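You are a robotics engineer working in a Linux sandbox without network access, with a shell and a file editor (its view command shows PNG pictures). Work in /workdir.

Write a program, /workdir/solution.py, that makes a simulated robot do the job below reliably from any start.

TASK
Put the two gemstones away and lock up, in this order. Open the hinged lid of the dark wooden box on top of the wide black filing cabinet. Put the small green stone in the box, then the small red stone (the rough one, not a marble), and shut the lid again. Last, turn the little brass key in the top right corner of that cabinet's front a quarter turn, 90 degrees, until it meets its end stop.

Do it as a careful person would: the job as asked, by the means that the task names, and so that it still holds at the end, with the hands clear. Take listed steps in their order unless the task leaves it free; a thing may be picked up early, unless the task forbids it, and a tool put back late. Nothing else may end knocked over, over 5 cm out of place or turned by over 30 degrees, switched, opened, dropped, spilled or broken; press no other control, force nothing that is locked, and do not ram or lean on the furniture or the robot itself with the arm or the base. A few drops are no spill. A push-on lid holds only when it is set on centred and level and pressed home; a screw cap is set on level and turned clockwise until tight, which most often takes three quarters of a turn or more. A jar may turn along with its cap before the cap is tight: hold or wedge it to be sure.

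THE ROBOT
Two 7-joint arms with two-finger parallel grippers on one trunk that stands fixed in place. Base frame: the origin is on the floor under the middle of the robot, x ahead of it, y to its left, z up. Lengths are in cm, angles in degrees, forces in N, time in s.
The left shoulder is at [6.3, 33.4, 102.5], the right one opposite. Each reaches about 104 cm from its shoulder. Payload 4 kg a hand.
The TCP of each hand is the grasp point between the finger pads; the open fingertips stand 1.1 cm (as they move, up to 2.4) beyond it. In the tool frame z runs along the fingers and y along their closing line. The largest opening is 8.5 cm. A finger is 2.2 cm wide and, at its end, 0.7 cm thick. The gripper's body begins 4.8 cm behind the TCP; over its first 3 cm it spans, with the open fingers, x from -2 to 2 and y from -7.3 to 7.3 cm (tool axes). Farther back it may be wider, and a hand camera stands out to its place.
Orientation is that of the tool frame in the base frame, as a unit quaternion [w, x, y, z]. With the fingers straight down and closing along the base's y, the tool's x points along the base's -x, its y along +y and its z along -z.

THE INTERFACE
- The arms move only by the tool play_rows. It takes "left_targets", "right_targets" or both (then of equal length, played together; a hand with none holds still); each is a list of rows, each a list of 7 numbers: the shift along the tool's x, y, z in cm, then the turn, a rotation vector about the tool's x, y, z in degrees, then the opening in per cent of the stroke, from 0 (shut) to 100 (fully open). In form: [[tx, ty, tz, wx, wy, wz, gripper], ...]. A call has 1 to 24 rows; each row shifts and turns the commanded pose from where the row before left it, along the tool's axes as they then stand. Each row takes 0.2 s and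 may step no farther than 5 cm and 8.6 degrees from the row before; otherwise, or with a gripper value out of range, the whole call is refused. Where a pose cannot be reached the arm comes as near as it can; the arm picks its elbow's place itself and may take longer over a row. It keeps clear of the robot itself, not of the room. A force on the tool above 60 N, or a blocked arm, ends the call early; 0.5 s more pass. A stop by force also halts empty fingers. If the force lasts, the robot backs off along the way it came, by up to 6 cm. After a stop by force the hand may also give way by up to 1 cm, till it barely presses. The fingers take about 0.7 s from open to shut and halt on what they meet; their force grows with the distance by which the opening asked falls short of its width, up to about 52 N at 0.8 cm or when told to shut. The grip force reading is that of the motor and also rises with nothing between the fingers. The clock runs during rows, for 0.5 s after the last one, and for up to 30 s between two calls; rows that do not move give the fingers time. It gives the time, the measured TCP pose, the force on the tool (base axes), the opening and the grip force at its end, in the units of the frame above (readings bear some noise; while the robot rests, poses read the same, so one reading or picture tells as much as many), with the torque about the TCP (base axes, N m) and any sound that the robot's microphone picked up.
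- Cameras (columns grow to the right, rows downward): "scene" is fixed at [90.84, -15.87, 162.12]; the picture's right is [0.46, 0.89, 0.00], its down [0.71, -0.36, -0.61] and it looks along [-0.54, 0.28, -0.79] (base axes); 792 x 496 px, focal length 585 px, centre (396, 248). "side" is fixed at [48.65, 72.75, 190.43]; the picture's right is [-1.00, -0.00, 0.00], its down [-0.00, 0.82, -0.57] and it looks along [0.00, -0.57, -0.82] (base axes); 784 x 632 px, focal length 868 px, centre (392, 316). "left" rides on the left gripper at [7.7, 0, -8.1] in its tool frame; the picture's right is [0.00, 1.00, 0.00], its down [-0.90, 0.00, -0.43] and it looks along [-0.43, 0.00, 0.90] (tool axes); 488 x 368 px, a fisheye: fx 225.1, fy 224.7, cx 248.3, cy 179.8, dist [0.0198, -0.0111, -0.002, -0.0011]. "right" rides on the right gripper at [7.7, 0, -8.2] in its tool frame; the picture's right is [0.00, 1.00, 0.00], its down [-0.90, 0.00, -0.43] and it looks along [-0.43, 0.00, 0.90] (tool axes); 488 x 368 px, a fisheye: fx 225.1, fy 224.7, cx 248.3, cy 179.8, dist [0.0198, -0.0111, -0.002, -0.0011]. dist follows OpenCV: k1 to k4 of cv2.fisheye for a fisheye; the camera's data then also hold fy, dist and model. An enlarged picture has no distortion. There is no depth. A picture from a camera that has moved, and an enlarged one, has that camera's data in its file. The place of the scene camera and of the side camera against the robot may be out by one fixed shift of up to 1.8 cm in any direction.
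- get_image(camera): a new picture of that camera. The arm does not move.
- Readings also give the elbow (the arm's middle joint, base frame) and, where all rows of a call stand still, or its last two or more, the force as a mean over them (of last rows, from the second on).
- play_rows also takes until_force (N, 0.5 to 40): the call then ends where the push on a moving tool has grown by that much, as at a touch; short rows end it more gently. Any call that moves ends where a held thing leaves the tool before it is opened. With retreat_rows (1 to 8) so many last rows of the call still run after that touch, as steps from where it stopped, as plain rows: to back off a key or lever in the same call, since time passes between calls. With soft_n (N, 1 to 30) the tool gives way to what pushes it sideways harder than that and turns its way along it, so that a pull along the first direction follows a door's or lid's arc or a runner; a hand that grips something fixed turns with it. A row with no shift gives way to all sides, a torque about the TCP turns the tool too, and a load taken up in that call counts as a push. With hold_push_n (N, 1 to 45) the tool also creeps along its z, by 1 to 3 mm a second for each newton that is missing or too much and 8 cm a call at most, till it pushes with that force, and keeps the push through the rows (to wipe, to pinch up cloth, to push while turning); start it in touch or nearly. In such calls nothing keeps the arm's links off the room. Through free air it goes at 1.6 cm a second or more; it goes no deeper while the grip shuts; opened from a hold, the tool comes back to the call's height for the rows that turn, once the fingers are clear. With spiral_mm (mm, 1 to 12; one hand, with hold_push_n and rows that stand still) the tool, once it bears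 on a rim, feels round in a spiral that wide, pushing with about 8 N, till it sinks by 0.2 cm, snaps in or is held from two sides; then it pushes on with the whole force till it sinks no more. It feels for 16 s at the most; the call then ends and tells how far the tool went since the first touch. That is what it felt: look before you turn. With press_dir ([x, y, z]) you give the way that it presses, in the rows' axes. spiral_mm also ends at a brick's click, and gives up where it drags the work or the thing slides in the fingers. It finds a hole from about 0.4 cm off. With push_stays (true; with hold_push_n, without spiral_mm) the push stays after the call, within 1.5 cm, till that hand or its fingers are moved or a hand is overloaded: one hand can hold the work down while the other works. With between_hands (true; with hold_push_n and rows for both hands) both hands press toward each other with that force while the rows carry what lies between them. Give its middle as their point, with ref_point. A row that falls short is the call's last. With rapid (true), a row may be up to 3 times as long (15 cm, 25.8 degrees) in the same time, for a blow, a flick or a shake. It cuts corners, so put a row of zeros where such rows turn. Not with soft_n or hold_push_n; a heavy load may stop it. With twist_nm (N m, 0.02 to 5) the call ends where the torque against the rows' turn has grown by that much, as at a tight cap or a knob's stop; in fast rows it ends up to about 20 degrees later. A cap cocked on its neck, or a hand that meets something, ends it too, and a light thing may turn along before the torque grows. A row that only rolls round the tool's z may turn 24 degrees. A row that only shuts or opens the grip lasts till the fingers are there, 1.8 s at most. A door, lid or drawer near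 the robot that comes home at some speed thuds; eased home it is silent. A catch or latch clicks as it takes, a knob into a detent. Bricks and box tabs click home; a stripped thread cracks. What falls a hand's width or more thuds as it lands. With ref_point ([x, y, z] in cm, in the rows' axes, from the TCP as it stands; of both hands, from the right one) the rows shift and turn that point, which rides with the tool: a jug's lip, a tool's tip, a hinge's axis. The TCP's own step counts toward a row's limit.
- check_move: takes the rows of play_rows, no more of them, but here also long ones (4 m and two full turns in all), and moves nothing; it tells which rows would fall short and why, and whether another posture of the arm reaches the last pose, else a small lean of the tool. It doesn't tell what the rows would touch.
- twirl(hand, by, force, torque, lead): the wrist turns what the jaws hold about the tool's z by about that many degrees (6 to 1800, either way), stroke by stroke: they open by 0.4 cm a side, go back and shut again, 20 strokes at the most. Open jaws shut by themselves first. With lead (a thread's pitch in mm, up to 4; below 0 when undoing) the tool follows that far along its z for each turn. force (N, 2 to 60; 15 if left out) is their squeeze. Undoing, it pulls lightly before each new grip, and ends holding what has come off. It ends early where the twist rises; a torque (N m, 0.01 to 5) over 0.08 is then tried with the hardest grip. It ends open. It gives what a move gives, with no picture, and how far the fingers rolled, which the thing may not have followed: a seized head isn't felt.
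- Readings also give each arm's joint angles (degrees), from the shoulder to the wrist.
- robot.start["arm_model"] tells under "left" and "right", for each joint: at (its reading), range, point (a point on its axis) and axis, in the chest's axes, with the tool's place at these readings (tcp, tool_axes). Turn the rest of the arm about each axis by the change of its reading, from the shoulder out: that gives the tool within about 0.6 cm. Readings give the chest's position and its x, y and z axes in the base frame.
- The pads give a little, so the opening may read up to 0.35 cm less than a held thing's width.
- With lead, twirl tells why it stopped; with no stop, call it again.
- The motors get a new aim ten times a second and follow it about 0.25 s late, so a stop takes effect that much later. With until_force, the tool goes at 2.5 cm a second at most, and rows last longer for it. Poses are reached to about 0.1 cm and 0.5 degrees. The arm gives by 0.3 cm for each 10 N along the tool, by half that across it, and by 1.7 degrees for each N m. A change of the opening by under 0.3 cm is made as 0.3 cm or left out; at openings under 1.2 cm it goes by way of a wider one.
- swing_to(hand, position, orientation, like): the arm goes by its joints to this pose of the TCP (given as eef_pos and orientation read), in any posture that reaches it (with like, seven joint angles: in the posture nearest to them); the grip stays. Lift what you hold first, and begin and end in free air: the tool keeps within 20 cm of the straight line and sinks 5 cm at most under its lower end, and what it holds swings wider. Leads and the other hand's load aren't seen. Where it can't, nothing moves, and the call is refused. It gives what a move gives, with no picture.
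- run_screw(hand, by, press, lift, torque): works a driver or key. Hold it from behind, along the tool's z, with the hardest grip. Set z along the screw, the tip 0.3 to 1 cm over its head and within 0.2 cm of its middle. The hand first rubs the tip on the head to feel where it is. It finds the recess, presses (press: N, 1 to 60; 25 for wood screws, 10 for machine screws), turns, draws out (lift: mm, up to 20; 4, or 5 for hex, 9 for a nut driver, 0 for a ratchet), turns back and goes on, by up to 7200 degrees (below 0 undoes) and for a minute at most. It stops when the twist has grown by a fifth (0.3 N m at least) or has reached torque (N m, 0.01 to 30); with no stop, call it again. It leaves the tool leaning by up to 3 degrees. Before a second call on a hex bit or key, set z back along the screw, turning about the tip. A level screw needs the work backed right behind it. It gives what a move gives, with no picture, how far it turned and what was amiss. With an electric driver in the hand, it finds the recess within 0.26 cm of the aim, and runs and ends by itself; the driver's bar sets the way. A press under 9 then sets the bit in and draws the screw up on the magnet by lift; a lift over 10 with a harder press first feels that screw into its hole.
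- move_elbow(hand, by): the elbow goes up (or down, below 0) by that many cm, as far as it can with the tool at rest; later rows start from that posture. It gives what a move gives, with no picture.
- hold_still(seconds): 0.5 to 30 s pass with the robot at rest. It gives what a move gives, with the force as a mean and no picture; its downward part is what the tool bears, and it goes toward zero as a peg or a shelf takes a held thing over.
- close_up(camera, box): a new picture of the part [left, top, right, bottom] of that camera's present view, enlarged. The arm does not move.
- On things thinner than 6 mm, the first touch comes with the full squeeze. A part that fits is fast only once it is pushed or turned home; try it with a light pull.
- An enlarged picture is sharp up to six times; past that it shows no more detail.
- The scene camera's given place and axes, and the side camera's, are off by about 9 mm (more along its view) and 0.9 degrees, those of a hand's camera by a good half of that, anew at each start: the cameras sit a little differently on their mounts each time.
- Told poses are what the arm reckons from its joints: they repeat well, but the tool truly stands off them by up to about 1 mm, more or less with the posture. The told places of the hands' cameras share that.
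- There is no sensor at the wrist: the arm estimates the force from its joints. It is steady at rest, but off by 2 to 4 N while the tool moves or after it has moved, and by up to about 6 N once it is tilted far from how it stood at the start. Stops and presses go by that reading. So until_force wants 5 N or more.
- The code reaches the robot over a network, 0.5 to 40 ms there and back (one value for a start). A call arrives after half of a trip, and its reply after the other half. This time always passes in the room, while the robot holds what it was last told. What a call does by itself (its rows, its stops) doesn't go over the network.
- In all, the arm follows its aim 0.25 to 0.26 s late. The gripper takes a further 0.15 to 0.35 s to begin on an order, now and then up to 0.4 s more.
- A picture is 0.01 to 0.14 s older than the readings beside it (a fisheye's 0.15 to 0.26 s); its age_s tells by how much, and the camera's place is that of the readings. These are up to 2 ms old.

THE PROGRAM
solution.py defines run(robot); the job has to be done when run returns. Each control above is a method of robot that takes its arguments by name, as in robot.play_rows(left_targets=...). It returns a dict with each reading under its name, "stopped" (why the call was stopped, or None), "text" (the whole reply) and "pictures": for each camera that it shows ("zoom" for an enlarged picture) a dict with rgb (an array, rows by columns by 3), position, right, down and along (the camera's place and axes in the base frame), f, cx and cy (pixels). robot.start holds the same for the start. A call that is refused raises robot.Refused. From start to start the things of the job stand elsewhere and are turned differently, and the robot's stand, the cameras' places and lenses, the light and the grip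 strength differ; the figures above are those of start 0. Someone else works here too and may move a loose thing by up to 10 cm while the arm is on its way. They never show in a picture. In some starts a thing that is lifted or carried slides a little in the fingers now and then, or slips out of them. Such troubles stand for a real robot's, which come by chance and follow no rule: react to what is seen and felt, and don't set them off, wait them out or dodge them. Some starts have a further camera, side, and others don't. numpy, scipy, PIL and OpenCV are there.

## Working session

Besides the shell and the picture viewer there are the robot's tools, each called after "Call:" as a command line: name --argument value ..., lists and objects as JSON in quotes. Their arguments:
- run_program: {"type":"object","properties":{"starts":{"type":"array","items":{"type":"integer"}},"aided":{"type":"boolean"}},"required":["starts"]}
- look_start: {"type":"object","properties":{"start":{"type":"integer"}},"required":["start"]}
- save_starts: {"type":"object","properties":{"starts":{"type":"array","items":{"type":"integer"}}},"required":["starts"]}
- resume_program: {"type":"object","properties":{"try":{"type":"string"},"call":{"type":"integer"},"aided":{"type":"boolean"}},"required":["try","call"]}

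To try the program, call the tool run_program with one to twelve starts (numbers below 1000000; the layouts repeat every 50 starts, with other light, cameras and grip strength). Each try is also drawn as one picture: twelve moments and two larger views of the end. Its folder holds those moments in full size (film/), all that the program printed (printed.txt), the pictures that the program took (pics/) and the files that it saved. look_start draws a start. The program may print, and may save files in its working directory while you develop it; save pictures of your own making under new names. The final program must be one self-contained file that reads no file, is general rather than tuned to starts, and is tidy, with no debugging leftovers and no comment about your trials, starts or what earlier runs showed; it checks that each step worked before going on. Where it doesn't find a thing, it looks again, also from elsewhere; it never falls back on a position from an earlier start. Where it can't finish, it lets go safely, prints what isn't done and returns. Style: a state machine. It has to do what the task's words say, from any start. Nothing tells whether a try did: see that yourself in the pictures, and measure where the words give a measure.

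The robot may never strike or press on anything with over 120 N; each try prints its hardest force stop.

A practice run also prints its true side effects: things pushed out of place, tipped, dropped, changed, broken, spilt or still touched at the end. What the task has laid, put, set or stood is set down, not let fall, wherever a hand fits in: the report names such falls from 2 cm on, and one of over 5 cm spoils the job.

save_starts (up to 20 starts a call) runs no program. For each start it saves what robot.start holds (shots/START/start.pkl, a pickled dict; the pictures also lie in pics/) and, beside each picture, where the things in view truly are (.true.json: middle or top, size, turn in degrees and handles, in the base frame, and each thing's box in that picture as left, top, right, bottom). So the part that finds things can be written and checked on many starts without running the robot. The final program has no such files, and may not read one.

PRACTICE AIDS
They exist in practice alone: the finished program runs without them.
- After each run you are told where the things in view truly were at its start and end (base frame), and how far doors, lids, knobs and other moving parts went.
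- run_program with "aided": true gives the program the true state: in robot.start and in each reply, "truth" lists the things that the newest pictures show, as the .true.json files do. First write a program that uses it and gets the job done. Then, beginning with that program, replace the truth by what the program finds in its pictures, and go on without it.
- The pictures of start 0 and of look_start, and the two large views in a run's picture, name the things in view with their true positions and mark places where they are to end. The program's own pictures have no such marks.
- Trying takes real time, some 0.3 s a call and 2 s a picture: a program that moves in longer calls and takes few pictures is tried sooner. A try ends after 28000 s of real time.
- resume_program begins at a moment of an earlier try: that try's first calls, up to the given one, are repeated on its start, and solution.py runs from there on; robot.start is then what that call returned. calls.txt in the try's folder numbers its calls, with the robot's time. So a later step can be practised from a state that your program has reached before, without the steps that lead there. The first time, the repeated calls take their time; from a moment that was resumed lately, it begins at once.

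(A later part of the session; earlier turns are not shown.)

Call:
run_program --starts '[53,57,58,59,60,61,62,63,64,65]' --aided true

```text
start 53: the program ran to its end; ended at 386 s after 229 calls; force stops 0; side effects: none; picture: runs/021_start53/film.png
truly, at the start (base frame, cm): keepsake box lid middle [90.3, -10.8, 82.8], turned to -0.0 degrees (shut 0.0, open 100.0); malachite stone middle [60.5, 0.5, 72.9], turned 66.0 degrees; keepsake box middle [90.3, -10.8, 77.0], turned -124.0 degrees; jasper stone middle [69.5, -3.7, 72.9], turned -73.0 degrees; filing cabinet key middle [53.9, -13.5, 70.1], turned to -0.0 degrees (shut 0.0, open 90.0)
truly, at the end (base frame, cm): keepsake box lid middle [89.3, -10.5, 82.8], turned to -0.0 degrees (shut 0.0, open 100.0); malachite stone middle [94.1, -11.1, 73.8], turned -9.0 degrees; keepsake box middle [89.3, -10.5, 77.0], turned -125.0 degrees; jasper stone middle [91.3, -7.5, 73.6], turned 10.0 degrees; filing cabinet key middle [53.9, -13.5, 70.1], turned to 90.0 degrees (shut 0.0, open 90.0)
truly, parts that move: keepsake box lid turns from 0 (shut) to 100 (open) degrees: -0 at the start, -0 to 96 on the way, -0 at the end; filing cabinet key turns from 0 (shut) to 90 (open) degrees: -0 at the start, -0 to 90 on the way, 90 at the end; wide filing cabinet upper drawer slides from 0 (shut) to 496 (open) mm: 0 at the start, 0 to 0 on the way, 0 at the end; fan speed dial turns from 0 (shut) to 120 (open) degrees: -0 at the start, -0 to -0 on the way, -0 at the end
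Done.

start 57: the program ran to its end; ended at 324 s after 196 calls; force stops 0; side effects: none; picture: runs/021_start57/film.png
truly, at the start (base frame, cm): keepsake box lid middle [81.2, -16.1, 82.8], turned to -0.0 degrees (shut 0.0, open 100.0); malachite stone middle [58.7, -9.9, 72.9], turned -30.0 degrees; keepsake box middle [81.2, -16.1, 77.0], turned -26.0 degrees; jasper stone middle [56.3, -3.8, 72.9], turned 113.0 degrees; filing cabinet key middle [48.9, -18.5, 70.1], turned to -0.0 degrees (shut 0.0, open 90.0); marble middle [55.9, 19.0, 73.2], turned 0.0 degrees; marble middle [55.9, 21.0, 73.2], turned 0.0 degrees; marble middle [57.7, 20.0, 73.2], turned 0.0 degrees; small dish middle [56.5, 20.0, 72.9], turned 0.0 degrees
truly, at the end (base frame, cm): keepsake box lid middle [81.3, -15.9, 82.8], turned to -0.0 degrees (shut 0.0, open 100.0); malachite stone middle [85.9, -14.9, 73.8], turned 4.0 degrees; keepsake box middle [81.3, -15.8, 77.0], turned -26.0 degrees; jasper stone middle [82.5, -15.3, 73.7], turned 23.0 degrees; filing cabinet key middle [48.9, -18.5, 70.1], turned to 86.8 degrees (shut 0.0, open 90.0)
truly, parts that move: keepsake box lid turns from 0 (shut) to 100 (open) degrees: -0 at the start, -0 to 97.1 on the way, -0 at the end; filing cabinet key turns from 0 (shut) to 90 (open) degrees: -0 at the start, -0 to 86.8 on the way, 86.8 at the end; wide filing cabinet upper drawer slides from 0 (shut) to 496 (open) mm: 0 at the start, 0 to 0 on the way, 0 at the end; fan speed dial turns from 0 (shut) to 120 (open) degrees: -0 at the start, -0 to -0 on the way, -0 at the end; fan light switch turns from 0 (shut) to 50 (open) degrees: 50 at the start, 50 to 50 on the way, 50 at the end; downlight switch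 turns from 0 (shut) to 50 (open) degrees: 50 at the start, 50 to 50 on the way, 50 at the end
stow_stone: the right arm was stopped on its way (stopped (right hand): the held thing left the tool; the commanded pose is now the measured one)
Done.

start 58: the program ran to its end; ended at 312 s after 191 calls; force stops 0; side effects: none; picture: runs/021_start58/film.png
truly, at the start (base frame, cm): keepsake box lid middle [76.2, -10.1, 82.8], turned to -0.0 degrees (shut 0.0, open 100.0); malachite stone middle [79.3, 4.9, 72.9], turned -114.0 degrees; keepsake box middle [76.2, -10.1, 77.0], turned 88.0 degrees; jasper stone middle [81.4, 11.7, 72.9], turned -46.0 degrees; filing cabinet key middle [58.9, -13.5, 70.1], turned to -0.0 degrees (shut 0.0, open 90.0)
truly, at the end (base frame, cm): keepsake box lid middle [76.3, -10.1, 82.8], turned to -0.0 degrees (shut 0.0, open 100.0); malachite stone middle [79.0, -5.7, 73.8], turned 35.0 degrees; keepsake box middle [76.2, -10.1, 77.0], turned 87.0 degrees; jasper stone middle [76.6, -9.8, 73.6], turned -33.0 degrees; filing cabinet key middle [58.9, -13.5, 70.1], turned to 90.0 degrees (shut 0.0, open 90.0)
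truly, parts that move: keepsake box lid turns from 0 (shut) to 100 (open) degrees: -0 at the start, -0 to 97.8 on the way, -0 at the end; filing cabinet key turns from 0 (shut) to 90 (open) degrees: -0 at the start, -0 to 90 on the way, 90 at the end; wide filing cabinet upper drawer slides from 0 (shut) to 496 (open) mm: 0 at the start, 0 to 0 on the way, 0 at the end
Done.

start 59: the program ran to its end; ended at 281 s after 170 calls; force stops 0; side effects: none; picture: runs/021_start59/film.png
truly, at the start (base frame, cm): keepsake box lid middle [66.3, -5.2, 82.8], turned to -0.0 degrees (shut 0.0, open 100.0); malachite stone middle [59.8, 8.3, 72.9], turned -175.0 degrees; keepsake box middle [66.3, -5.2, 77.0], turned 119.0 degrees; jasper stone middle [72.9, 18.2, 72.9], turned -90.0 degrees; filing cabinet key middle [53.9, -13.5, 70.1], turned to -0.0 degrees (shut 0.0, open 90.0)
truly, at the end (base frame, cm): keepsake box lid middle [66.3, -5.1, 82.8], turned to -0.0 degrees (shut 0.0, open 100.0); malachite stone middle [68.5, -5.9, 73.7], turned 162.0 degrees; keepsake box middle [66.3, -5.1, 77.0], turned 119.0 degrees; jasper stone middle [64.2, -4.7, 73.7], turned -176.0 degrees; filing cabinet key middle [53.9, -13.5, 70.1], turned to 90.0 degrees (shut 0.0, open 90.0)
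truly, parts that move: keepsake box lid turns from 0 (shut) to 100 (open) degrees: -0 at the start, -0 to 97.8 on the way, -0 at the end; filing cabinet key turns from 0 (shut) to 90 (open) degrees: -0 at the start, -0 to 90 on the way, 90 at the end; wide filing cabinet upper drawer slides from 0 (shut) to 496 (open) mm: 0 at the start, 0 to 0 on the way, 0 at the end
Done.

start 60: the program ran to its end; ended at 356 s after 220 calls; force stops 0; side effects: none; picture: runs/021_start60/film.png
truly, at the start (base frame, cm): keepsake box lid middle [78.7, -6.9, 82.8], turned to -0.0 degrees (shut 0.0, open 100.0); malachite stone middle [66.9, 15.2, 72.9], turned 8.0 degrees; keepsake box middle [78.7, -6.9, 77.0], turned -94.0 degrees; jasper stone middle [67.1, -4.4, 72.9], turned 72.0 degrees; filing cabinet key middle [58.9, -8.5, 70.1], turned to -0.0 degrees (shut 0.0, open 90.0)
truly, at the end (base frame, cm): keepsake box lid middle [80.0, -6.8, 82.8], turned to -0.0 degrees (shut 0.0, open 100.0); malachite stone middle [83.3, -4.4, 73.8], turned 27.0 degrees; keepsake box middle [80.1, -6.8, 77.0], turned -94.0 degrees; jasper stone middle [81.8, -7.8, 73.8], turned 129.0 degrees; filing cabinet key middle [58.9, -8.5, 70.1], turned to 90.0 degrees (shut 0.0, open 90.0)
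truly, parts that move: keepsake box lid turns from 0 (shut) to 100 (open) degrees: -0 at the start, -0 to 92.8 on the way, -0 at the end; filing cabinet key turns from 0 (shut) to 90 (open) degrees: -0 at the start, -0 to 90 on the way, 90 at the end; wide filing cabinet upper drawer slides from 0 (shut) to 496 (open) mm: 0 at the start, 0 to 0 on the way, 0 at the end
pick_stone: the green stone is not where it was
Done.

start 61: the program ran to its end; ended at 299 s after 173 calls; force stops 0; side effects: none; picture: runs/021_start61/film.png
truly, at the start (base frame, cm): keepsake box lid middle [67.6, -6.1, 82.8], turned to -0.0 degrees (shut 0.0, open 100.0); malachite stone middle [75.4, 14.6, 72.9], turned -8.0 degrees; keepsake box middle [67.6, -6.1, 77.0], turned 10.0 degrees; jasper stone middle [64.1, 22.8, 72.9], turned -90.0 degrees; filing cabinet key middle [58.9, -8.5, 70.1], turned to -0.0 degrees (shut 0.0, open 90.0)
truly, at the end (base frame, cm): keepsake box lid middle [67.6, -6.1, 82.8], turned to -0.0 degrees (shut 0.0, open 100.0); malachite stone middle [66.0, -3.0, 73.8], turned -149.0 degrees; keepsake box middle [67.6, -6.1, 77.0], turned 10.0 degrees; jasper stone middle [68.2, -6.3, 73.6], turned 158.0 degrees; filing cabinet key middle [58.9, -8.5, 70.1], turned to 90.0 degrees (shut 0.0, open 90.0)
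truly, parts that move: keepsake box lid turns from 0 (shut) to 100 (open) degrees: -0 at the start, -0 to 96.4 on the way, -0 at the end; filing cabinet key turns from 0 (shut) to 90 (open) degrees: -0 at the start, -0 to 90 on the way, 90 at the end; wide filing cabinet upper drawer slides from 0 (shut) to 496 (open) mm: 0 at the start, 0 to 0 on the way, 0 at the end
Done.

start 62: the program ran to its end; ended at 311 s after 192 calls; force stops 0; side effects: none; picture: runs/021_start62/film.png
truly, at the start (base frame, cm): keepsake box lid middle [75.5, -6.5, 82.8], turned to -0.0 degrees (shut 0.0, open 100.0); malachite stone middle [58.3, -6.5, 72.9], turned 144.0 degrees; keepsake box middle [75.5, -6.5, 77.0], turned -174.0 degrees; jasper stone middle [76.4, 17.9, 72.9], turned 101.0 degrees; filing cabinet key middle [53.9, -8.5, 70.1], turned to -0.0 degrees (shut 0.0, open 90.0); marble middle [60.9, 29.0, 73.2], turned 0.0 degrees; marble middle [60.9, 31.0, 73.2], turned 0.0 degrees; small dish middle [61.5, 30.0, 72.9], turned 0.0 degrees; marble middle [62.7, 30.0, 73.2], turned 0.0 degrees
truly, at the end (base frame, cm): keepsake box lid middle [75.9, -6.6, 82.8], turned to -0.0 degrees (shut 0.0, open 100.0); malachite stone middle [78.2, -8.5, 73.8], turned 131.0 degrees; keepsake box middle [75.9, -6.7, 77.0], turned -174.0 degrees; jasper stone middle [75.7, -5.3, 73.7], turned 142.0 degrees; filing cabinet key middle [53.9, -8.5, 70.1], turned to 90.0 degrees (shut 0.0, open 90.0)
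truly, parts that move: keepsake box lid turns from 0 (shut) to 100 (open) degrees: -0 at the start, -0 to 97.6 on the way, -0 at the end; filing cabinet key turns from 0 (shut) to 90 (open) degrees: -0 at the start, -0 to 90 on the way, 90 at the end; wide filing cabinet upper drawer slides from 0 (shut) to 496 (open) mm: 0 at the start, 0 to 0 on the way, 0 at the end
pick_stone: the green stone is not where it was
Done.

start 63: the program ran to its end; ended at 321 s after 196 calls; force stops 0; side effects: none; picture: runs/021_start63/film.png
truly, at the start (base frame, cm): keepsake box lid middle [77.9, -10.8, 82.8], turned to -0.0 degrees (shut 0.0, open 100.0); malachite stone middle [56.7, 12.8, 72.9], turned 59.0 degrees; keepsake box middle [77.9, -10.8, 77.0], turned -29.0 degrees; jasper stone middle [57.9, -2.9, 72.9], turned -175.0 degrees; filing cabinet key middle [48.9, -13.5, 70.1], turned to -0.0 degrees (shut 0.0, open 90.0); marble middle [55.9, 24.0, 73.2], turned 0.0 degrees; marble middle [55.9, 26.0, 73.2], turned 0.0 degrees; marble middle [57.7, 25.0, 73.2], turned 0.0 degrees; small dish middle [56.5, 25.0, 72.9], turned 0.0 degrees
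truly, at the end (base frame, cm): keepsake box lid middle [77.9, -10.8, 82.8], turned to -0.0 degrees (shut 0.0, open 100.0); malachite stone middle [81.0, -9.7, 73.8], turned 3.0 degrees; keepsake box middle [77.9, -10.7, 77.0], turned -29.0 degrees; jasper stone middle [77.5, -8.8, 73.7], turned -165.0 degrees; filing cabinet key middle [48.9, -13.5, 70.1], turned to 90.0 degrees (shut 0.0, open 90.0)
truly, parts that move: keepsake box lid turns from 0 (shut) to 100 (open) degrees: -0 at the start, -0 to 97.1 on the way, -0 at the end; filing cabinet key turns from 0 (shut) to 90 (open) degrees: -0 at the start, -0 to 90 on the way, 90 at the end; wide filing cabinet upper drawer slides from 0 (shut) to 496 (open) mm: 0 at the start, 0 to 0 on the way, 0 at the end; fan speed dial turns from 0 (shut) to 120 (open) degrees: -0 at the start, -0 to -0 on the way, -0 at the end; fan light switch turns from 0 (shut) to 50 (open) degrees: 50 at the start, 50 to 50 on the way, 50 at the end; downlight switch turns from 0 (shut) to 50 (open) degrees: 50 at the start, 50 to 50 on the way, 50 at the end
pick_stone: the green stone is not where it was
Done.

start 64: the program ran to its end; ended at 362 s after 214 calls; force stops 0; side effects: none; picture: runs/021_start64/film.png
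truly, at the start (base frame, cm): keepsake box lid middle [85.6, -10.0, 82.8], turned to -0.0 degrees (shut 0.0, open 100.0); malachite stone middle [57.8, 9.5, 72.9], turned 6.0 degrees; keepsake box middle [85.6, -10.0, 77.0], turned 96.0 degrees; jasper stone middle [62.8, 6.7, 72.9], turned -82.0 degrees; filing cabinet key middle [53.9, -13.5, 70.1], turned to -0.0 degrees (shut 0.0, open 90.0)
truly, at the end (base frame, cm): keepsake box lid middle [84.2, -9.8, 82.8], turned to -0.0 degrees (shut 0.0, open 100.0); malachite stone middle [85.7, -7.0, 73.8], turned 52.0 degrees; keepsake box middle [84.1, -9.8, 77.0], turned 94.0 degrees; jasper stone middle [86.7, -11.1, 73.7], turned 143.0 degrees; filing cabinet key middle [53.9, -13.5, 70.1], turned to 90.0 degrees (shut 0.0, open 90.0)
truly, parts that move: keepsake box lid turns from 0 (shut) to 100 (open) degrees: -0 at the start, -0 to 98.6 on the way, -0 at the end; filing cabinet key turns from 0 (shut) to 90 (open) degrees: -0 at the start, -0 to 90 on the way, 90 at the end; wide filing cabinet upper drawer slides from 0 (shut) to 496 (open) mm: 0 at the start, 0 to 0 on the way, 0 at the end
Done.

start 65: the program ran to its end; ended at 337 s after 189 calls; force stops 0; side effects: none; picture: runs/021_start65/film.png
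truly, at the start (base frame, cm): keepsake box lid middle [62.0, -0.9, 82.8], turned to -0.0 degrees (shut 0.0, open 100.0); malachite stone middle [70.0, 19.9, 72.9], turned -62.0 degrees; keepsake box middle [62.0, -0.9, 77.0], turned 2.0 degrees; jasper stone middle [61.7, 18.5, 72.9], turned 85.0 degrees; filing cabinet key middle [53.9, -8.5, 70.1], turned to -0.0 degrees (shut 0.0, open 90.0); marble middle [60.9, 29.0, 73.2], turned 0.0 degrees; marble middle [60.9, 31.0, 73.2], turned 0.0 degrees; small dish middle [61.5, 30.0, 72.9], turned 0.0 degrees; marble middle [62.7, 30.0, 73.2], turned 0.0 degrees
truly, at the end (base frame, cm): keepsake box lid middle [62.2, -0.8, 82.8], turned to -0.0 degrees (shut 0.0, open 100.0); malachite stone middle [64.3, 1.4, 73.8], turned 27.0 degrees; keepsake box middle [62.2, -0.7, 77.0], turned 2.0 degrees; jasper stone middle [61.3, -1.3, 73.6], turned -54.0 degrees; filing cabinet key middle [53.9, -8.5, 70.1], turned to 90.0 degrees (shut 0.0, open 90.0)
truly, parts that move: keepsake box lid turns from 0 (shut) to 100 (open) degrees: -0 at the start, -0 to 96.2 on the way, -0 at the end; filing cabinet key turns from 0 (shut) to 90 (open) degrees: -0 at the start, -0 to 90 on the way, 90 at the end; wide filing cabinet upper drawer slides from 0 (shut) to 496 (open) mm: 0 at the start, 0 to 0 on the way, 0 at the end
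Done.
```

```bash
cd /workdir && sed -e 's/  */ /g' -e 's/\[ /[/g' runs/021_start57/log.txt | awk '/PICK_STONE/{f=1} f' | grep -v -E "plan_look|plan_transit" | cut -c1-200
```

```text
 94.7 #57 PICK_STONE
 94.7 #57 plan_pick r Plan c1.0 gap5.0 768 q[30. 47. 11. 75. -10. 59. -49.] green 0.4s 
 94.7 #57 plan_stow r Plan c0.8 gap2.8 0.10474727586824033 q[17. 56. 14. 49. -17. 57. 13.] green 0.6s 
 101.1 #58 .swing r [59. -10. 84.] dq 0 
 102.4 #59 .rows r 1 g59 F [1.2, -0.7, 1.0] T [0.06, 0.02, 0.02] gap 4.99 0.1 
 103.5 #61 find_stone [13] [58.88 -9.84 72.92] green true [58.7, -9.9, 72.9] -30.0 0.0s 
 104.6 #62 .rows r 3 g59 F [0.6, -3.0, 1.4] T [0.47, -0.1, 0.07] gap 4.99 0.0 
 106.6 #63 .rows r 7 g59 F [1.6, -3.8, 0.6] T [0.6, 0.19, 0.14] gap 4.99 0.0 
 107.6 #65 find_stone [14] [58.88 -9.84 72.92] green true [58.7, -9.9, 72.9] -30.0 0.0s 
 108.8 #66 .rows r 1 g33 F [1.7, -3.8, 0.7] T [0.61, 0.2, 0.15] gap 2.81 0.1 
 109.9 #67 .rows r 1 g0 F [1.7, -3.8, 1.0] T [0.6, 0.21, 0.15] gap 2.68 48.9 
 111.7 #68 .rows r 6 g0 F [0.5, -2.1, -1.9] T [0.36, 0.12, -0.09] gap 2.68 48.8 
 111.7 #68 STOW_STONE
 111.7 #68 plan_stow r Plan c1.2 gap2.7 0.1917481281675135 q[17. 59. 16. 41. -19. 63. 13.] green 0.7s 
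 115.6 #69 .swing r [59. -16. 81.] dq 0 
 118.1 #70 .swing r [62. -14. 83.] dq 0 
 120.2 #71 .swing r [75. -15. 90.] dq 1 
 121.8 #72 .swing r [81. -16. 90.] dq 0 
 122.8 #75 track_box [15] Box true[81.3 -15.8 -116. 97.1] err[0.1 0.2 0.2 -1.1] tab[0.04 -0.01 -0.03] 1.7s score [0.74 0.83]
 126.2 #76 .rows r 5 g0 F [-0.2, -2.4, -0.2] T [0.29, -0.13, 0.11] gap 2.68 48.6 
 130.2 #77 .rows r 15 g0 F [1.2, -0.7, 1.4] T [0.07, 0.18, 0.32] gap 2.68 48.8 stopped in row 15 (right hand): the force on the tool changed by as much as was asked; the commanded pose now lies on the
 131.3 #78 .rows r 1 g42 F [1.5, -0.7, 1.1] T [0.07, 0.17, 0.32] gap 3.55 0.1 
 133.2 #79 .rows r 7 g42 F [1.9, 0.5, 0.1] T [-0.07, 0.21, -0.07] gap 3.55 0.1 
 133.2 #79 INSPECT
 134.8 #80 .swing r [78. -25. 103.] dq 2 
 136.3 #81 .rows r 1 g100 F [1.9, -0.3, -1.4] T [0.18, 0.18, 0.16] gap 8.47 0.1 
 137.3 #84 track_box [16] Box true[81.3 -15.8 -116. 97.1] err[0.3 0.3 0.2 -1.4] tab[0.05 0.07 0.03] 1.7s score [0.84]
 137.3 #84 find_stowed [17] [84.72 -14.24 73.67] green true [84.4, -14.7, 73.8] 15.0 0.0s 
 137.3 #84 LOCATE_STONE
 141.6 #85 .swing r [54. -7. 85.] dq 1 
 142.6 #87 find_stone [18] [56.42 -3.58 72.92] red true [56.3, -3.8, 72.9] 113.0 0.0s 
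 142.6 #87 measure_stone [19] ([56.33 -3.68 72.92], 112.00) red true [56.3, -3.8, 72.9] 113.0 0.0s 
 142.6 #87 PICK_STONE
 142.6 #87 plan_pick r Plan c0.3 gap5.5 20 q[30. 48. 1. 73. -0. 59. 82.] red 0.4s 
 142.6 #87 plan_stow r Plan c3.5 gap3.1 0.09133083532867967 q[15. 64. 14. 29. -15. 76. 10.] red 0.7s 
 146.5 #88 .swing r [56. -4. 84.] dq 2 
 147.8 #89 .rows r 1 g65 F [0.1, -2.5, 1.3] T [0.11, -0.14, 0.06] gap 5.47 0.1 
 148.8 #91 find_stone [20] [56.17 -3.58 72.92] red true [56.3, -3.8, 72.9] 113.0 0.0s 
 150.0 #92 .rows r 3 g65 F [-0.1, -1.3, -0.3] T [0.18, -0.12, -0.06] gap 5.47 0.1 
 151.9 #93 .rows r 7 g65 F [-0.1, -2.6, -0.5] T [0.41, -0.13, 0.23] gap 5.47 0.1 
 153.0 #95 find_stone [21] [56.17 -3.58 72.92] red true [56.3, -3.8, 72.9] 113.0 0.0s 
 154.1 #96 .rows r 1 g48 F [0.2, -1.8, -0.1] T [0.28, -0.08, 0.2] gap 4.08 0.0 
 155.3 #97 .rows r 1 g0 F [0.1, -1.8, 0.1] T [0.27, -0.07, 0.2] gap 3.12 48.8 
 157.0 #98 .rows r 6 g0 F [1.3, -1.5, -1.1] T [0.26, 0.26, -0.24] gap 3.12 48.4 
 157.0 #98 STOW_STONE
 157.0 #98 plan_stow r Plan c3.5 gap3.1 0.11342080509796909 q[12. 64. -2. 28. -0. 76. 8.] red 0.6s 
 161.1 #99 .swing r [59. -10. 79.] dq 0 
 162.7 #100 .swing r [70. -12. 86.] dq 52 stopped (right hand): the held thing left the tool; the commanded pose is now the measured one
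 162.7 #100 TROUBLE the right arm was stopped on its way (stopped (right hand): the held thing left the tool; the commanded pose is now the measured one)
 162.7 #100 RECOVER
 163.7 #101 INSPECT
 165.9 #102 .swing r [78. -17. 99.] dq 1 
 167.6 #103 .rows r 1 g100 F [0.6, -1.4, -2.6] T [0.41, -0.23, 0.04] gap 8.47 0.1 
 168.7 #106 track_box [22] Box true[81.3 -15.8 -116. 97.1] err[0.1 0.3 -0.2 -1.4] tab[0.05 -0.03 -0.02] 1.7s score [0.88]
 168.7 #106 find_stowed [23] [84.42 -14.29 73.67] green true [84.4, -14.7, 73.8] 15.0 0.0s 
 168.7 #106 find_stowed [24] None red true [60.3, -10.1, 72.9] 131.0 0.0s 
 168.7 #106 LOCATE_STONE
 172.5 #107 .swing r [69. -3. 106.] dq 0 
 173.6 #109 find_stone [25] [60.39 -9.6 72.92] red true [60.3, -10.1, 72.9] 131.0 0.0s 
 176.1 #110 .swing r [58. -13. 86.] dq 0 
 177.2 #112 find_stone [26] [60.38 -9.85 72.92] red true [60.3, -10.1, 72.9] 131.0 0.0s 
 177.2 #112 measure_stone [27] ([60.34 -10.03 72.92], 130.00) red true [60.3, -10.1, 72.9] 131.0 0.0s 
 177.2 #112 PICK_STONE
 177.2 #112 plan_pick r Plan c0.3 gap5.5 20 q[19. 49. -7. 71. 6. 60. 103.] red 0.3s 
 177.2 #112 plan_stow r Plan c3.4 gap3.1 0.29225854938136325 q[14. 65. 1. 26. -0. 77. -0.] red 0.6s 
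 182.1 #113 .swing r [60. -10. 84.] dq 2 
 183.2 #114 .rows r 1 g65 F [-0.2, -0.9, 0.6] T [0.14, -0.03, -0.09] gap 5.47 0.0 
 184.2 #116 find_stone [28] [60.13 -9.85 72.92] red true [60.3, -10.1, 72.9] 131.0 0.0s 
 185.4 #117 .rows r 3 g65 F [0.8, -0.7, 1.3] T [0.04, 0.04, -0.07] gap 5.47 0.1 
 187.5 #118 .rows r 8 g65 F [0.6, -0.9, -1.7] T [0.12, 0.1, 0.11] gap 5.47 0.1 
 188.5 #120 find_stone [29] [60.13 -9.85 72.92] red true [60.3, -10.1, 72.9] 131.0 0.0s 
 190.1 #121 .rows r 1 g48 F [1.5, -2.2, -0.5] T [0.29, 0.35, 0.21] gap 4.08 0.0 
 191.4 #122 .rows r 1 g0 F [1.5, -2.0, -0.2] T [0.27, 0.34, 0.21] gap 3.12 49.0 
 193.2 #123 .rows r 6 g0 F [1.2, -1.0, -1.4] T [0.28, 0.12, 0.01] gap 3.12 48.9 
 193.2 #123 STOW_STONE
 193.2 #123 plan_stow r Plan c3.8 gap3.1 0.28670205838704205 q[11. 62. -6. 33. 6. 72. 3.] red 0.6s 
 199.2 #124 .swing r [62. -8. 81.] dq 0 
 201.4 #125 .swing r [64. -10. 85.] dq 0 
 203.8 #126 .swing r [77. -13. 89.] dq 1 
 204.9 #127 .swing r [79. -16. 90.] dq 1 
 205.9 #130 track_box [30] Box true[81.3 -15.8 -116. 97.1] err[0.1 0.2 0.1 -1.1] tab[0.03 -0.01 -0.06] 1.7s score [0.77 0.82]
 209.2 #131 .rows r 5 g0 F [1.8, -1.9, 2.5] T [0.12, 0.29, 0.28] gap 3.12 48.8 
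 212.9 #132 .rows r 16 g0 F [0.4, -1.0, 3.3] T [-0.01, 0.17, 0.25] gap 3.12 48.2 
 214.0 #133 .rows r 1 g47 F [0.7, -2.1, 2.0] T [0.13, -0.05, 0.07] gap 4.08 0.0 
 215.9 #134 .rows r 7 g47 F [1.3, -1.4, 0.3] T [0.16, 0.05, -0.1] gap 4.08 0.2 
 215.9 #134 INSPECT
 217.6 #135 .swing r [78. -25. 103.] dq 1 
 219.1 #136 .rows r 1 g100 F [2.8, -0.7, 0.3] T [0.12, 0.36, 0.09] gap 8.52 0.1 
 220.1 #139 track_box [31] Box true[81.3 -15.8 -116. 97.1] err[0.3 0.2 0.3 -1.4] tab[0.05 0.12 -0.01] 1.6s score [0.87]
 220.1 #139 find_stowed [32] [86.27 -14.6 73.67] green true [85.9, -14.9, 73.8] 4.0 0.0s 
 220.1 #139 find_stowed [33] [82.97 -15.23 73.67] red true [82.5, -15.4, 73.7] 23.0 0.0s 
 220.1 #139 SHUT_LID
 220.1 #139 plan_lid r Plan c2.8 gap1.7 (Fork(roll=-90.0, yaw=-68), 0) q[41. 55. 4. 49. 69. 63. 91.] 0.2s 
 224.8 #140 .swing r [80. -19. 101.] dq 0 
 227.6 #141 .swing r [81. -5. 108.] dq 0 
 229.1 #142 .rows r 1 g20 F [1.2, -0.5, -0.4] T [-0.15, -0.17, 0.15] gap 1.68 0.2 
 230.2 #145 track_box [34] Box true[81.3 -15.8 -116. 97.1] err[0.3 0.2 0.2 -1.5] tab[0.05 0.1 -0.04] 1.6s score [0.67 0.74]
 233.1 #146 .rows r 3 g20 F [0.8, 1.2, 1.2] T [-0.07, -0.06, -0.25] gap 1.68 0.0 
 234.1 #148 track_box [35] Box true[81.3 -15.8 -116. 97.1] err[0.2 0.2 -0.2 -1.2] tab[0.04 0.09 -0.04] 2.7s score [0.61 0.67]
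 239.1 #150 .rows r 8 g20 F [1.5, 0.1, 3.0] T [0.07, 0.38, 0.12] gap 1.68 0.1 
 240.3 #151 .rows r 1 g15 F [1.6, 0.1, 3.0] T [0.06, 0.38, 0.12] gap 1.27 0.0 
 245.6 #152 .rows r 24 g15 F [4.1, -0.1, 1.6] T [0.0, 0.08, 0.29] gap 1.27 0.1 
 249.3 #153 .rows r 16 g15 F [3.8, 0.3, 0.6] T [0.02, -0.18, 0.3] gap 1.27 0.8 
 250.4 #154 .rows r 1 g20 F [3.9, 0.7, 0.2] T [0.01, -0.2, 0.31] gap 1.68 0.0 
 251.4 #155 .rows r 2 g20 F [3.9, 1.9, -0.5] T [0.13, -0.3, -0.07] gap 1.68 0.1 
 251.4 #155 INSPECT
 254.2 #156 .swing r [79. -35. 115.] dq 1 
 257.0 #157 .swing r [75. -25. 108.] dq 1 
 259.8 #158 .swing r [77. -16. 106.] dq 2 
 261.3 #159 .rows r 1 g100 F [0.9, -0.9, -0.3] T [0.0, -0.27, 0.04] gap 8.47 0.1 
 262.3 #162 track_box [36] Box true[81.3 -15.8 -116. 0. ] err[0.3 0.1 0.2 0. ] tab[-0.18 0.27 0. ] 1.1s score [0.89]
 262.3 #162 TURN_KEY
 267.4 #163 .swing r [70. -31. 80.] dq 0 
 271.0 #164 .swing r [54. -35. 67.] dq 0 
 274.6 #165 .swing r [45. -32. 70.] dq 1 
 277.5 #168 .swing r [36. -19. 75.] dq 1 
 278.5 #170 find_key [37] Key[49.22 -18.38 70.19] 2.0 err[0.72 0.12 0.09] now -0.0 0.7s score [0.42 0.45]
 278.5 #170 plan_key r Plan c3.4 gap2.5 ((85), (0.0), (0)) q[40. 41. 31. 113. -41. 32. 19.] 0.2s 
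 281.8 #171 .swing r [24. -23. 63.] dq 0 
 284.2 #172 .swing r [33. -30. 64.] dq 2 
 286.7 #173 .swing r [48. -19. 78.] dq 1 
 288.2 #174 .rows r 1 g29 F [-1.0, -0.8, -1.7] T [0.01, -0.29, -0.05] gap 2.52 0.0 
 289.3 #176 track_key [38] Key[49.2 -18.43 70.22] 1.2 err[0.7 0.07 0.12] now -0.0 0.5s score [0.47]
 290.7 #177 .rows r 2 g29 F [-1.2, -0.5, -0.7] T [-0.11, -0.32, 0.2] gap 2.52 0.3 
 292.4 #178 .rows r 6 g29 F [1.0, -1.7, -0.8] T [0.17, 0.03, 0.04] gap 2.52 0.0 
 293.7 #179 .rows r 1 g0 F [-0.7, -2.1, -0.2] T [0.3, -0.27, 0.1] gap 0.6 48.0 
 299.1 #180 .rows r 24 g0 F [-0.7, -3.6, 2.3] T [-0.61, -0.03, 0.99] gap 0.55 48.2 
 301.0 #181 .rows r 1 g29 F [4.0, 0.8, 1.9] T [-0.26, -0.3, 0.74] gap 2.48 0.1 
 302.1 #182 .rows r 3 g29 F [2.3, 1.4, 1.5] T [-0.09, -0.01, 0.48] gap 2.48 0.0 
 302.1 #182 CHECK_KEY
 307.0 #185 .swing r [45. -32. 70.] dq 1 
 308.5 #186 .rows r 1 g100 F [1.6, -1.6, -0.2] T [0.04, 0.24, 0.32] gap 8.47 0.1 
 311.4 #189 .swing r [36. -19. 75.] dq 0 
 312.4 #191 find_key [39] Key[48.63 -18.5 70.37] 92.0 err[0.13 0. 0.27] now 86.8 1.0s score [0.45 0.45]
 312.4 #191 FINISH
 312.4 #191 RECOVER
 316.9 #193 .swing r [31. -28. 72.] dq 1 
 319.2 #194 .swing r [35. -35. 80.] dq 0 
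 321.6 #195 .swing r [39. -36. 96.] dq 6 
 324.0 #196 .swing r [34. -33. 112.] dq 0 
```

```bash
cd /workdir && for d in runs/01[6-9]_start* runs/02[01]_start*; do [ -f $d/log.txt ] || continue; awk -v d=$d '/TURN_KEY/{f=1} f&&/track_key/{k=$0} f&&/plan_key/{p=$0} f&&/\.rows r 24|\.rows l 24/{r=$0} f&&/find_key/{l=$0} END{if(k){sub(/.*\] /,"",p); split(k,a,"]"); gsub(/  */," ",k); gsub(/  */," ",l); gsub(/  */," ",r); sub(/.*Key/,"",k); sub(/ now.*/,"",k); sub(/.*Key\[[^\]]*\]/,"",l); sub(/ [0-9.]*s score.*/,"",l); sub(/err\[[^\]]*\]/,"",l); sub(/.* F /,"",r); print substr(d,6), k, "|", substr(r,1,60), "|", l}}' $d/log.txt; done
```

```text
016_start17 [ 58.67 -13.49 70.17] 1.3 err[0.17 0.01 0.07] | [-1.4, -2.5, 1.7] T [-1.28, -0.44, 0.4] gap 0.4 47.1  |  90.1  now 90.0
016_start20 [ 58.26 -18.62 70.04] 5.0 err[-0.24 -0.12 -0.06] | [1.7, -0.1, 3.8] T [-0.66, -0.14, 0.73] gap 0.51 42.0  |  91.2  now 90.0
016_start21 [ 58.64 -13.5 70.17] 0.7 err[ 0.14 -0. 0.07] | [-4.3, -1.2, 3.1] T [-1.23, 0.3, -0.3] gap 0.4 41.9  |  91.1  now 90.0
016_start22 [ 53.64 -13.51 70.1 ] 0.9 err[ 0.14 -0.01 -0. ] | [-3.8, -1.8, -0.5] T [-0.73, -0.47, 0.6] gap 0.45 40.4  |  90.7  now 90.0
016_start24 [ 54.03 -13.66 70.47] 4.5 err[ 0.53 -0.16 0.37] | [3.7, 1.5, -1.8] T [-0.81, -0.23, -0.22] gap 0.48 56.6  |  93.8  now 90.0
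016_start27 [53.59 -8.52 70.24] 2.8 err[ 0.09 -0.02 0.14] | [-2.1, -1.2, 1.6] T [-0.89, -0.56, -0.38] gap 0.44 46.8  |  88.6  now 90.0
016_start29 [ 53.64 -13.48 70.12] 0.3 err[0.14 0.02 0.02] | [-0.1, -1.6, 5.9] T [-1.45, -0.08, 0.96] gap 0.4 47.4  |  95.0  now 90.0
016_start30 [ 48.63 -13.48 70.05] 0.1 err[ 0.13 0.02 -0.05] | [-2.1, 4.6, 8.3] T [-1.25, 0.09, 0.15] gap 0.36 51.4  |  97.9  now 90.0
017_start31 [ 53.61 -13.39 70.07] 1.2 err[ 0.11 0.11 -0.03] | [-5.5, -2.0, -3.9] T [-0.09, -0.61, -0.48] gap 0.42 42.1  |  92.8  now 90.0
017_start33 [ 53.58 -13.48 70.17] -1.4 err[0.08 0.02 0.07] | [0.4, -4.6, -2.4] T [-0.74, -0.51, 0.44] gap 0.32 39.1  |  93.1  now 90.0
017_start34 [48.72 -8.44 70.18] 2.0 err[0.22 0.06 0.08] | [-4.1, 0.2, 1.0] T [-1.5, 0.07, -1.03] gap 0.44 46.8  |  90.6  now 90.0
017_start36 [ 58.68 -13.51 70.09] 0.0 err[ 0.18 -0.01 -0.01] | [-2.8, -0.6, 5.0] T [-1.06, 0.02, 0.21] gap 0.39 41.3  |  90.0  now 90.0
017_start37 [ 48.64 -13.58 70.04] 2.2 err[ 0.14 -0.08 -0.06] | [-1.6, 4.8, 4.5] T [-0.5, -0.16, 0.13] gap 0.43 46.4  |  91.7  now 90.0
017_start38 [ 53.69 -18.48 70.27] 1.4 err[0.19 0.02 0.17] | [1.3, -3.9, -0.6] T [-1.46, 0.18, 0.19] gap 0.41 56.3  |  90.1  now 90.0
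017_start39 [ 53.68 -13.6 70.01] -0.3 err[ 0.18 -0.1 -0.09] | [-5.0, 1.6, 2.7] T [-0.97, 0.11, -0.26] gap 0.37 46.6  |  93.6  now 90.0
017_start56 [48.65 -8.69 70.23] 2.9 err[ 0.15 -0.19 0.13] | [-0.9, 4.0, -0.2] T [-0.65, -0.94, 0.94] gap 0.49 49.3  |  99.5  now 90.0
019_start14 [ 53.67 -13.51 70.11] 0.6 err[ 0.17 -0.01 0.01] | [0.3, -4.8, -2.4] T [-0.79, -0.42, -0.56] gap 0.41 48.0  |  91.4  now 90.0
019_start24 [ 53.63 -13.36 70.17] -2.6 err[0.13 0.14 0.07] | [-2.5, -2.9, -1.2] T [-0.84, -0.17, 0.04] gap 0.27 53.8  |  87.2  now 90.0
019_start34 [48.75 -8.42 70.12] 1.6 err[0.25 0.08 0.02] | [-2.9, 4.2, 0.1] T [-1.32, 0.18, -0.8] gap 0.32 45.2 stopped |  93.9  now 90.0
019_start52 [ 48.62 -13.51 70.29] 1.1 err[ 0.12 -0.01 0.19] | [-3.3, -4.5, -5.2] T [0.28, -0.68, -0.21] gap 0.36 49.5  |  89.6  now 90.0
019_start55 [ 48.63 -13.5 70.17] 1.2 err[0.13 0. 0.07] | [-2.1, -10.7, 0.7] T [-0.86, 0.08, -0.33] gap 0.4 55.1  |  90.2  now 90.0
019_start6 [48.66 -8.51 70.19] 2.3 err[ 0.16 -0.01 0.09] | [0.1, -6.2, -0.7] T [-0.85, -0.28, 0.31] gap 0.44 45.5  |  99.8  now 90.0
020_start22 [ 53.64 -13.49 70.11] 1.7 err[0.14 0.01 0.01] | [2.0, -2.5, -0.8] T [-0.82, -0.42, 1.1] gap 0.45 40.2  |  90.8  now 90.0
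020_start33 [ 53.6 -13.48 70.18] -0.8 err[0.1 0.02 0.08] | [-1.5, -7.7, -3.5] T [-0.66, -0.62, 0.18] gap 0.35 38.9  |  90.2  now 90.0
020_start84 [48.57 -8.49 70.22] 0.7 err[0.07 0.01 0.12] | [5.3, -6.2, 1.1] T [-1.37, -0.27, 0.5] gap 0.36 48.3  |  90.8  now 90.0
021_start53 [ 53.67 -13.47 70.17] 3.7 err[0.17 0.03 0.07] | [-4.7, -5.3, 2.7] T [-1.47, -0.16, 0.7] gap 0.48 53.6  |  99.8  now 90.0
021_start57 [ 49.2 -18.43 70.22] 1.2 err[0.7 0.07 0.12] | [-0.7, -3.6, 2.3] T [-0.61, -0.03, 0.99] gap 0.55 48.2  |  92.0  now 86.8
021_start58 [ 58.7 -13.43 70.13] 1.4 err[0.2 0.07 0.03] | [-5.9, -2.6, 1.2] T [-0.71, 0.27, 0.51] gap 0.41 41.2  |  88.7  now 90.0
021_start59 [ 53.66 -13.52 70.07] 1.0 err[ 0.16 -0.02 -0.03] | [-0.6, 0.1, 7.5] T [-1.5, -0.47, 0.25] gap 0.46 42.3  |  95.0  now 90.0
021_start60 [58.64 -8.66 70.24] 2.7 err[ 0.14 -0.16 0.14] | [8.4, -0.3, -4.6] T [-0.7, -0.51, 1.48] gap 0.49 43.5  |  92.0  now 90.0
021_start61 [58.65 -8.39 70.13] -0.2 err[0.15 0.11 0.03] | [-1.9, 0.0, 2.5] T [-1.33, 0.2, -0.1] gap 0.36 49.1  |  89.3  now 90.0
021_start62 [53.74 -8.39 70.14] -0.5 err[0.24 0.11 0.04] | [-5.9, -8.0, 4.1] T [-1.14, 0.17, 0.21] gap 0.36 48.2  |  89.6  now 90.0
021_start63 [ 48.69 -13.5 69.97] -0.1 err[ 0.19 0. -0.13] | [-3.0, -0.9, 2.1] T [-0.16, 0.24, 0.07] gap 0.41 41.6  |  93.3  now 90.0
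021_start64 [ 53.66 -13.45 70.11] 0.7 err[0.16 0.05 0.01] | [-2.2, -0.6, 1.0] T [-0.7, -0.29, 0.32] gap 0.39 43.1  |  95.9  now 90.0
021_start65 [53.76 -8.34 70.08] 0.5 err[ 0.26 0.16 -0.02] | [0.4, 1.0, 5.4] T [-1.79, 0.29, -0.38] gap 0.28 54.4 stopped |  90.8  now 90.0
```

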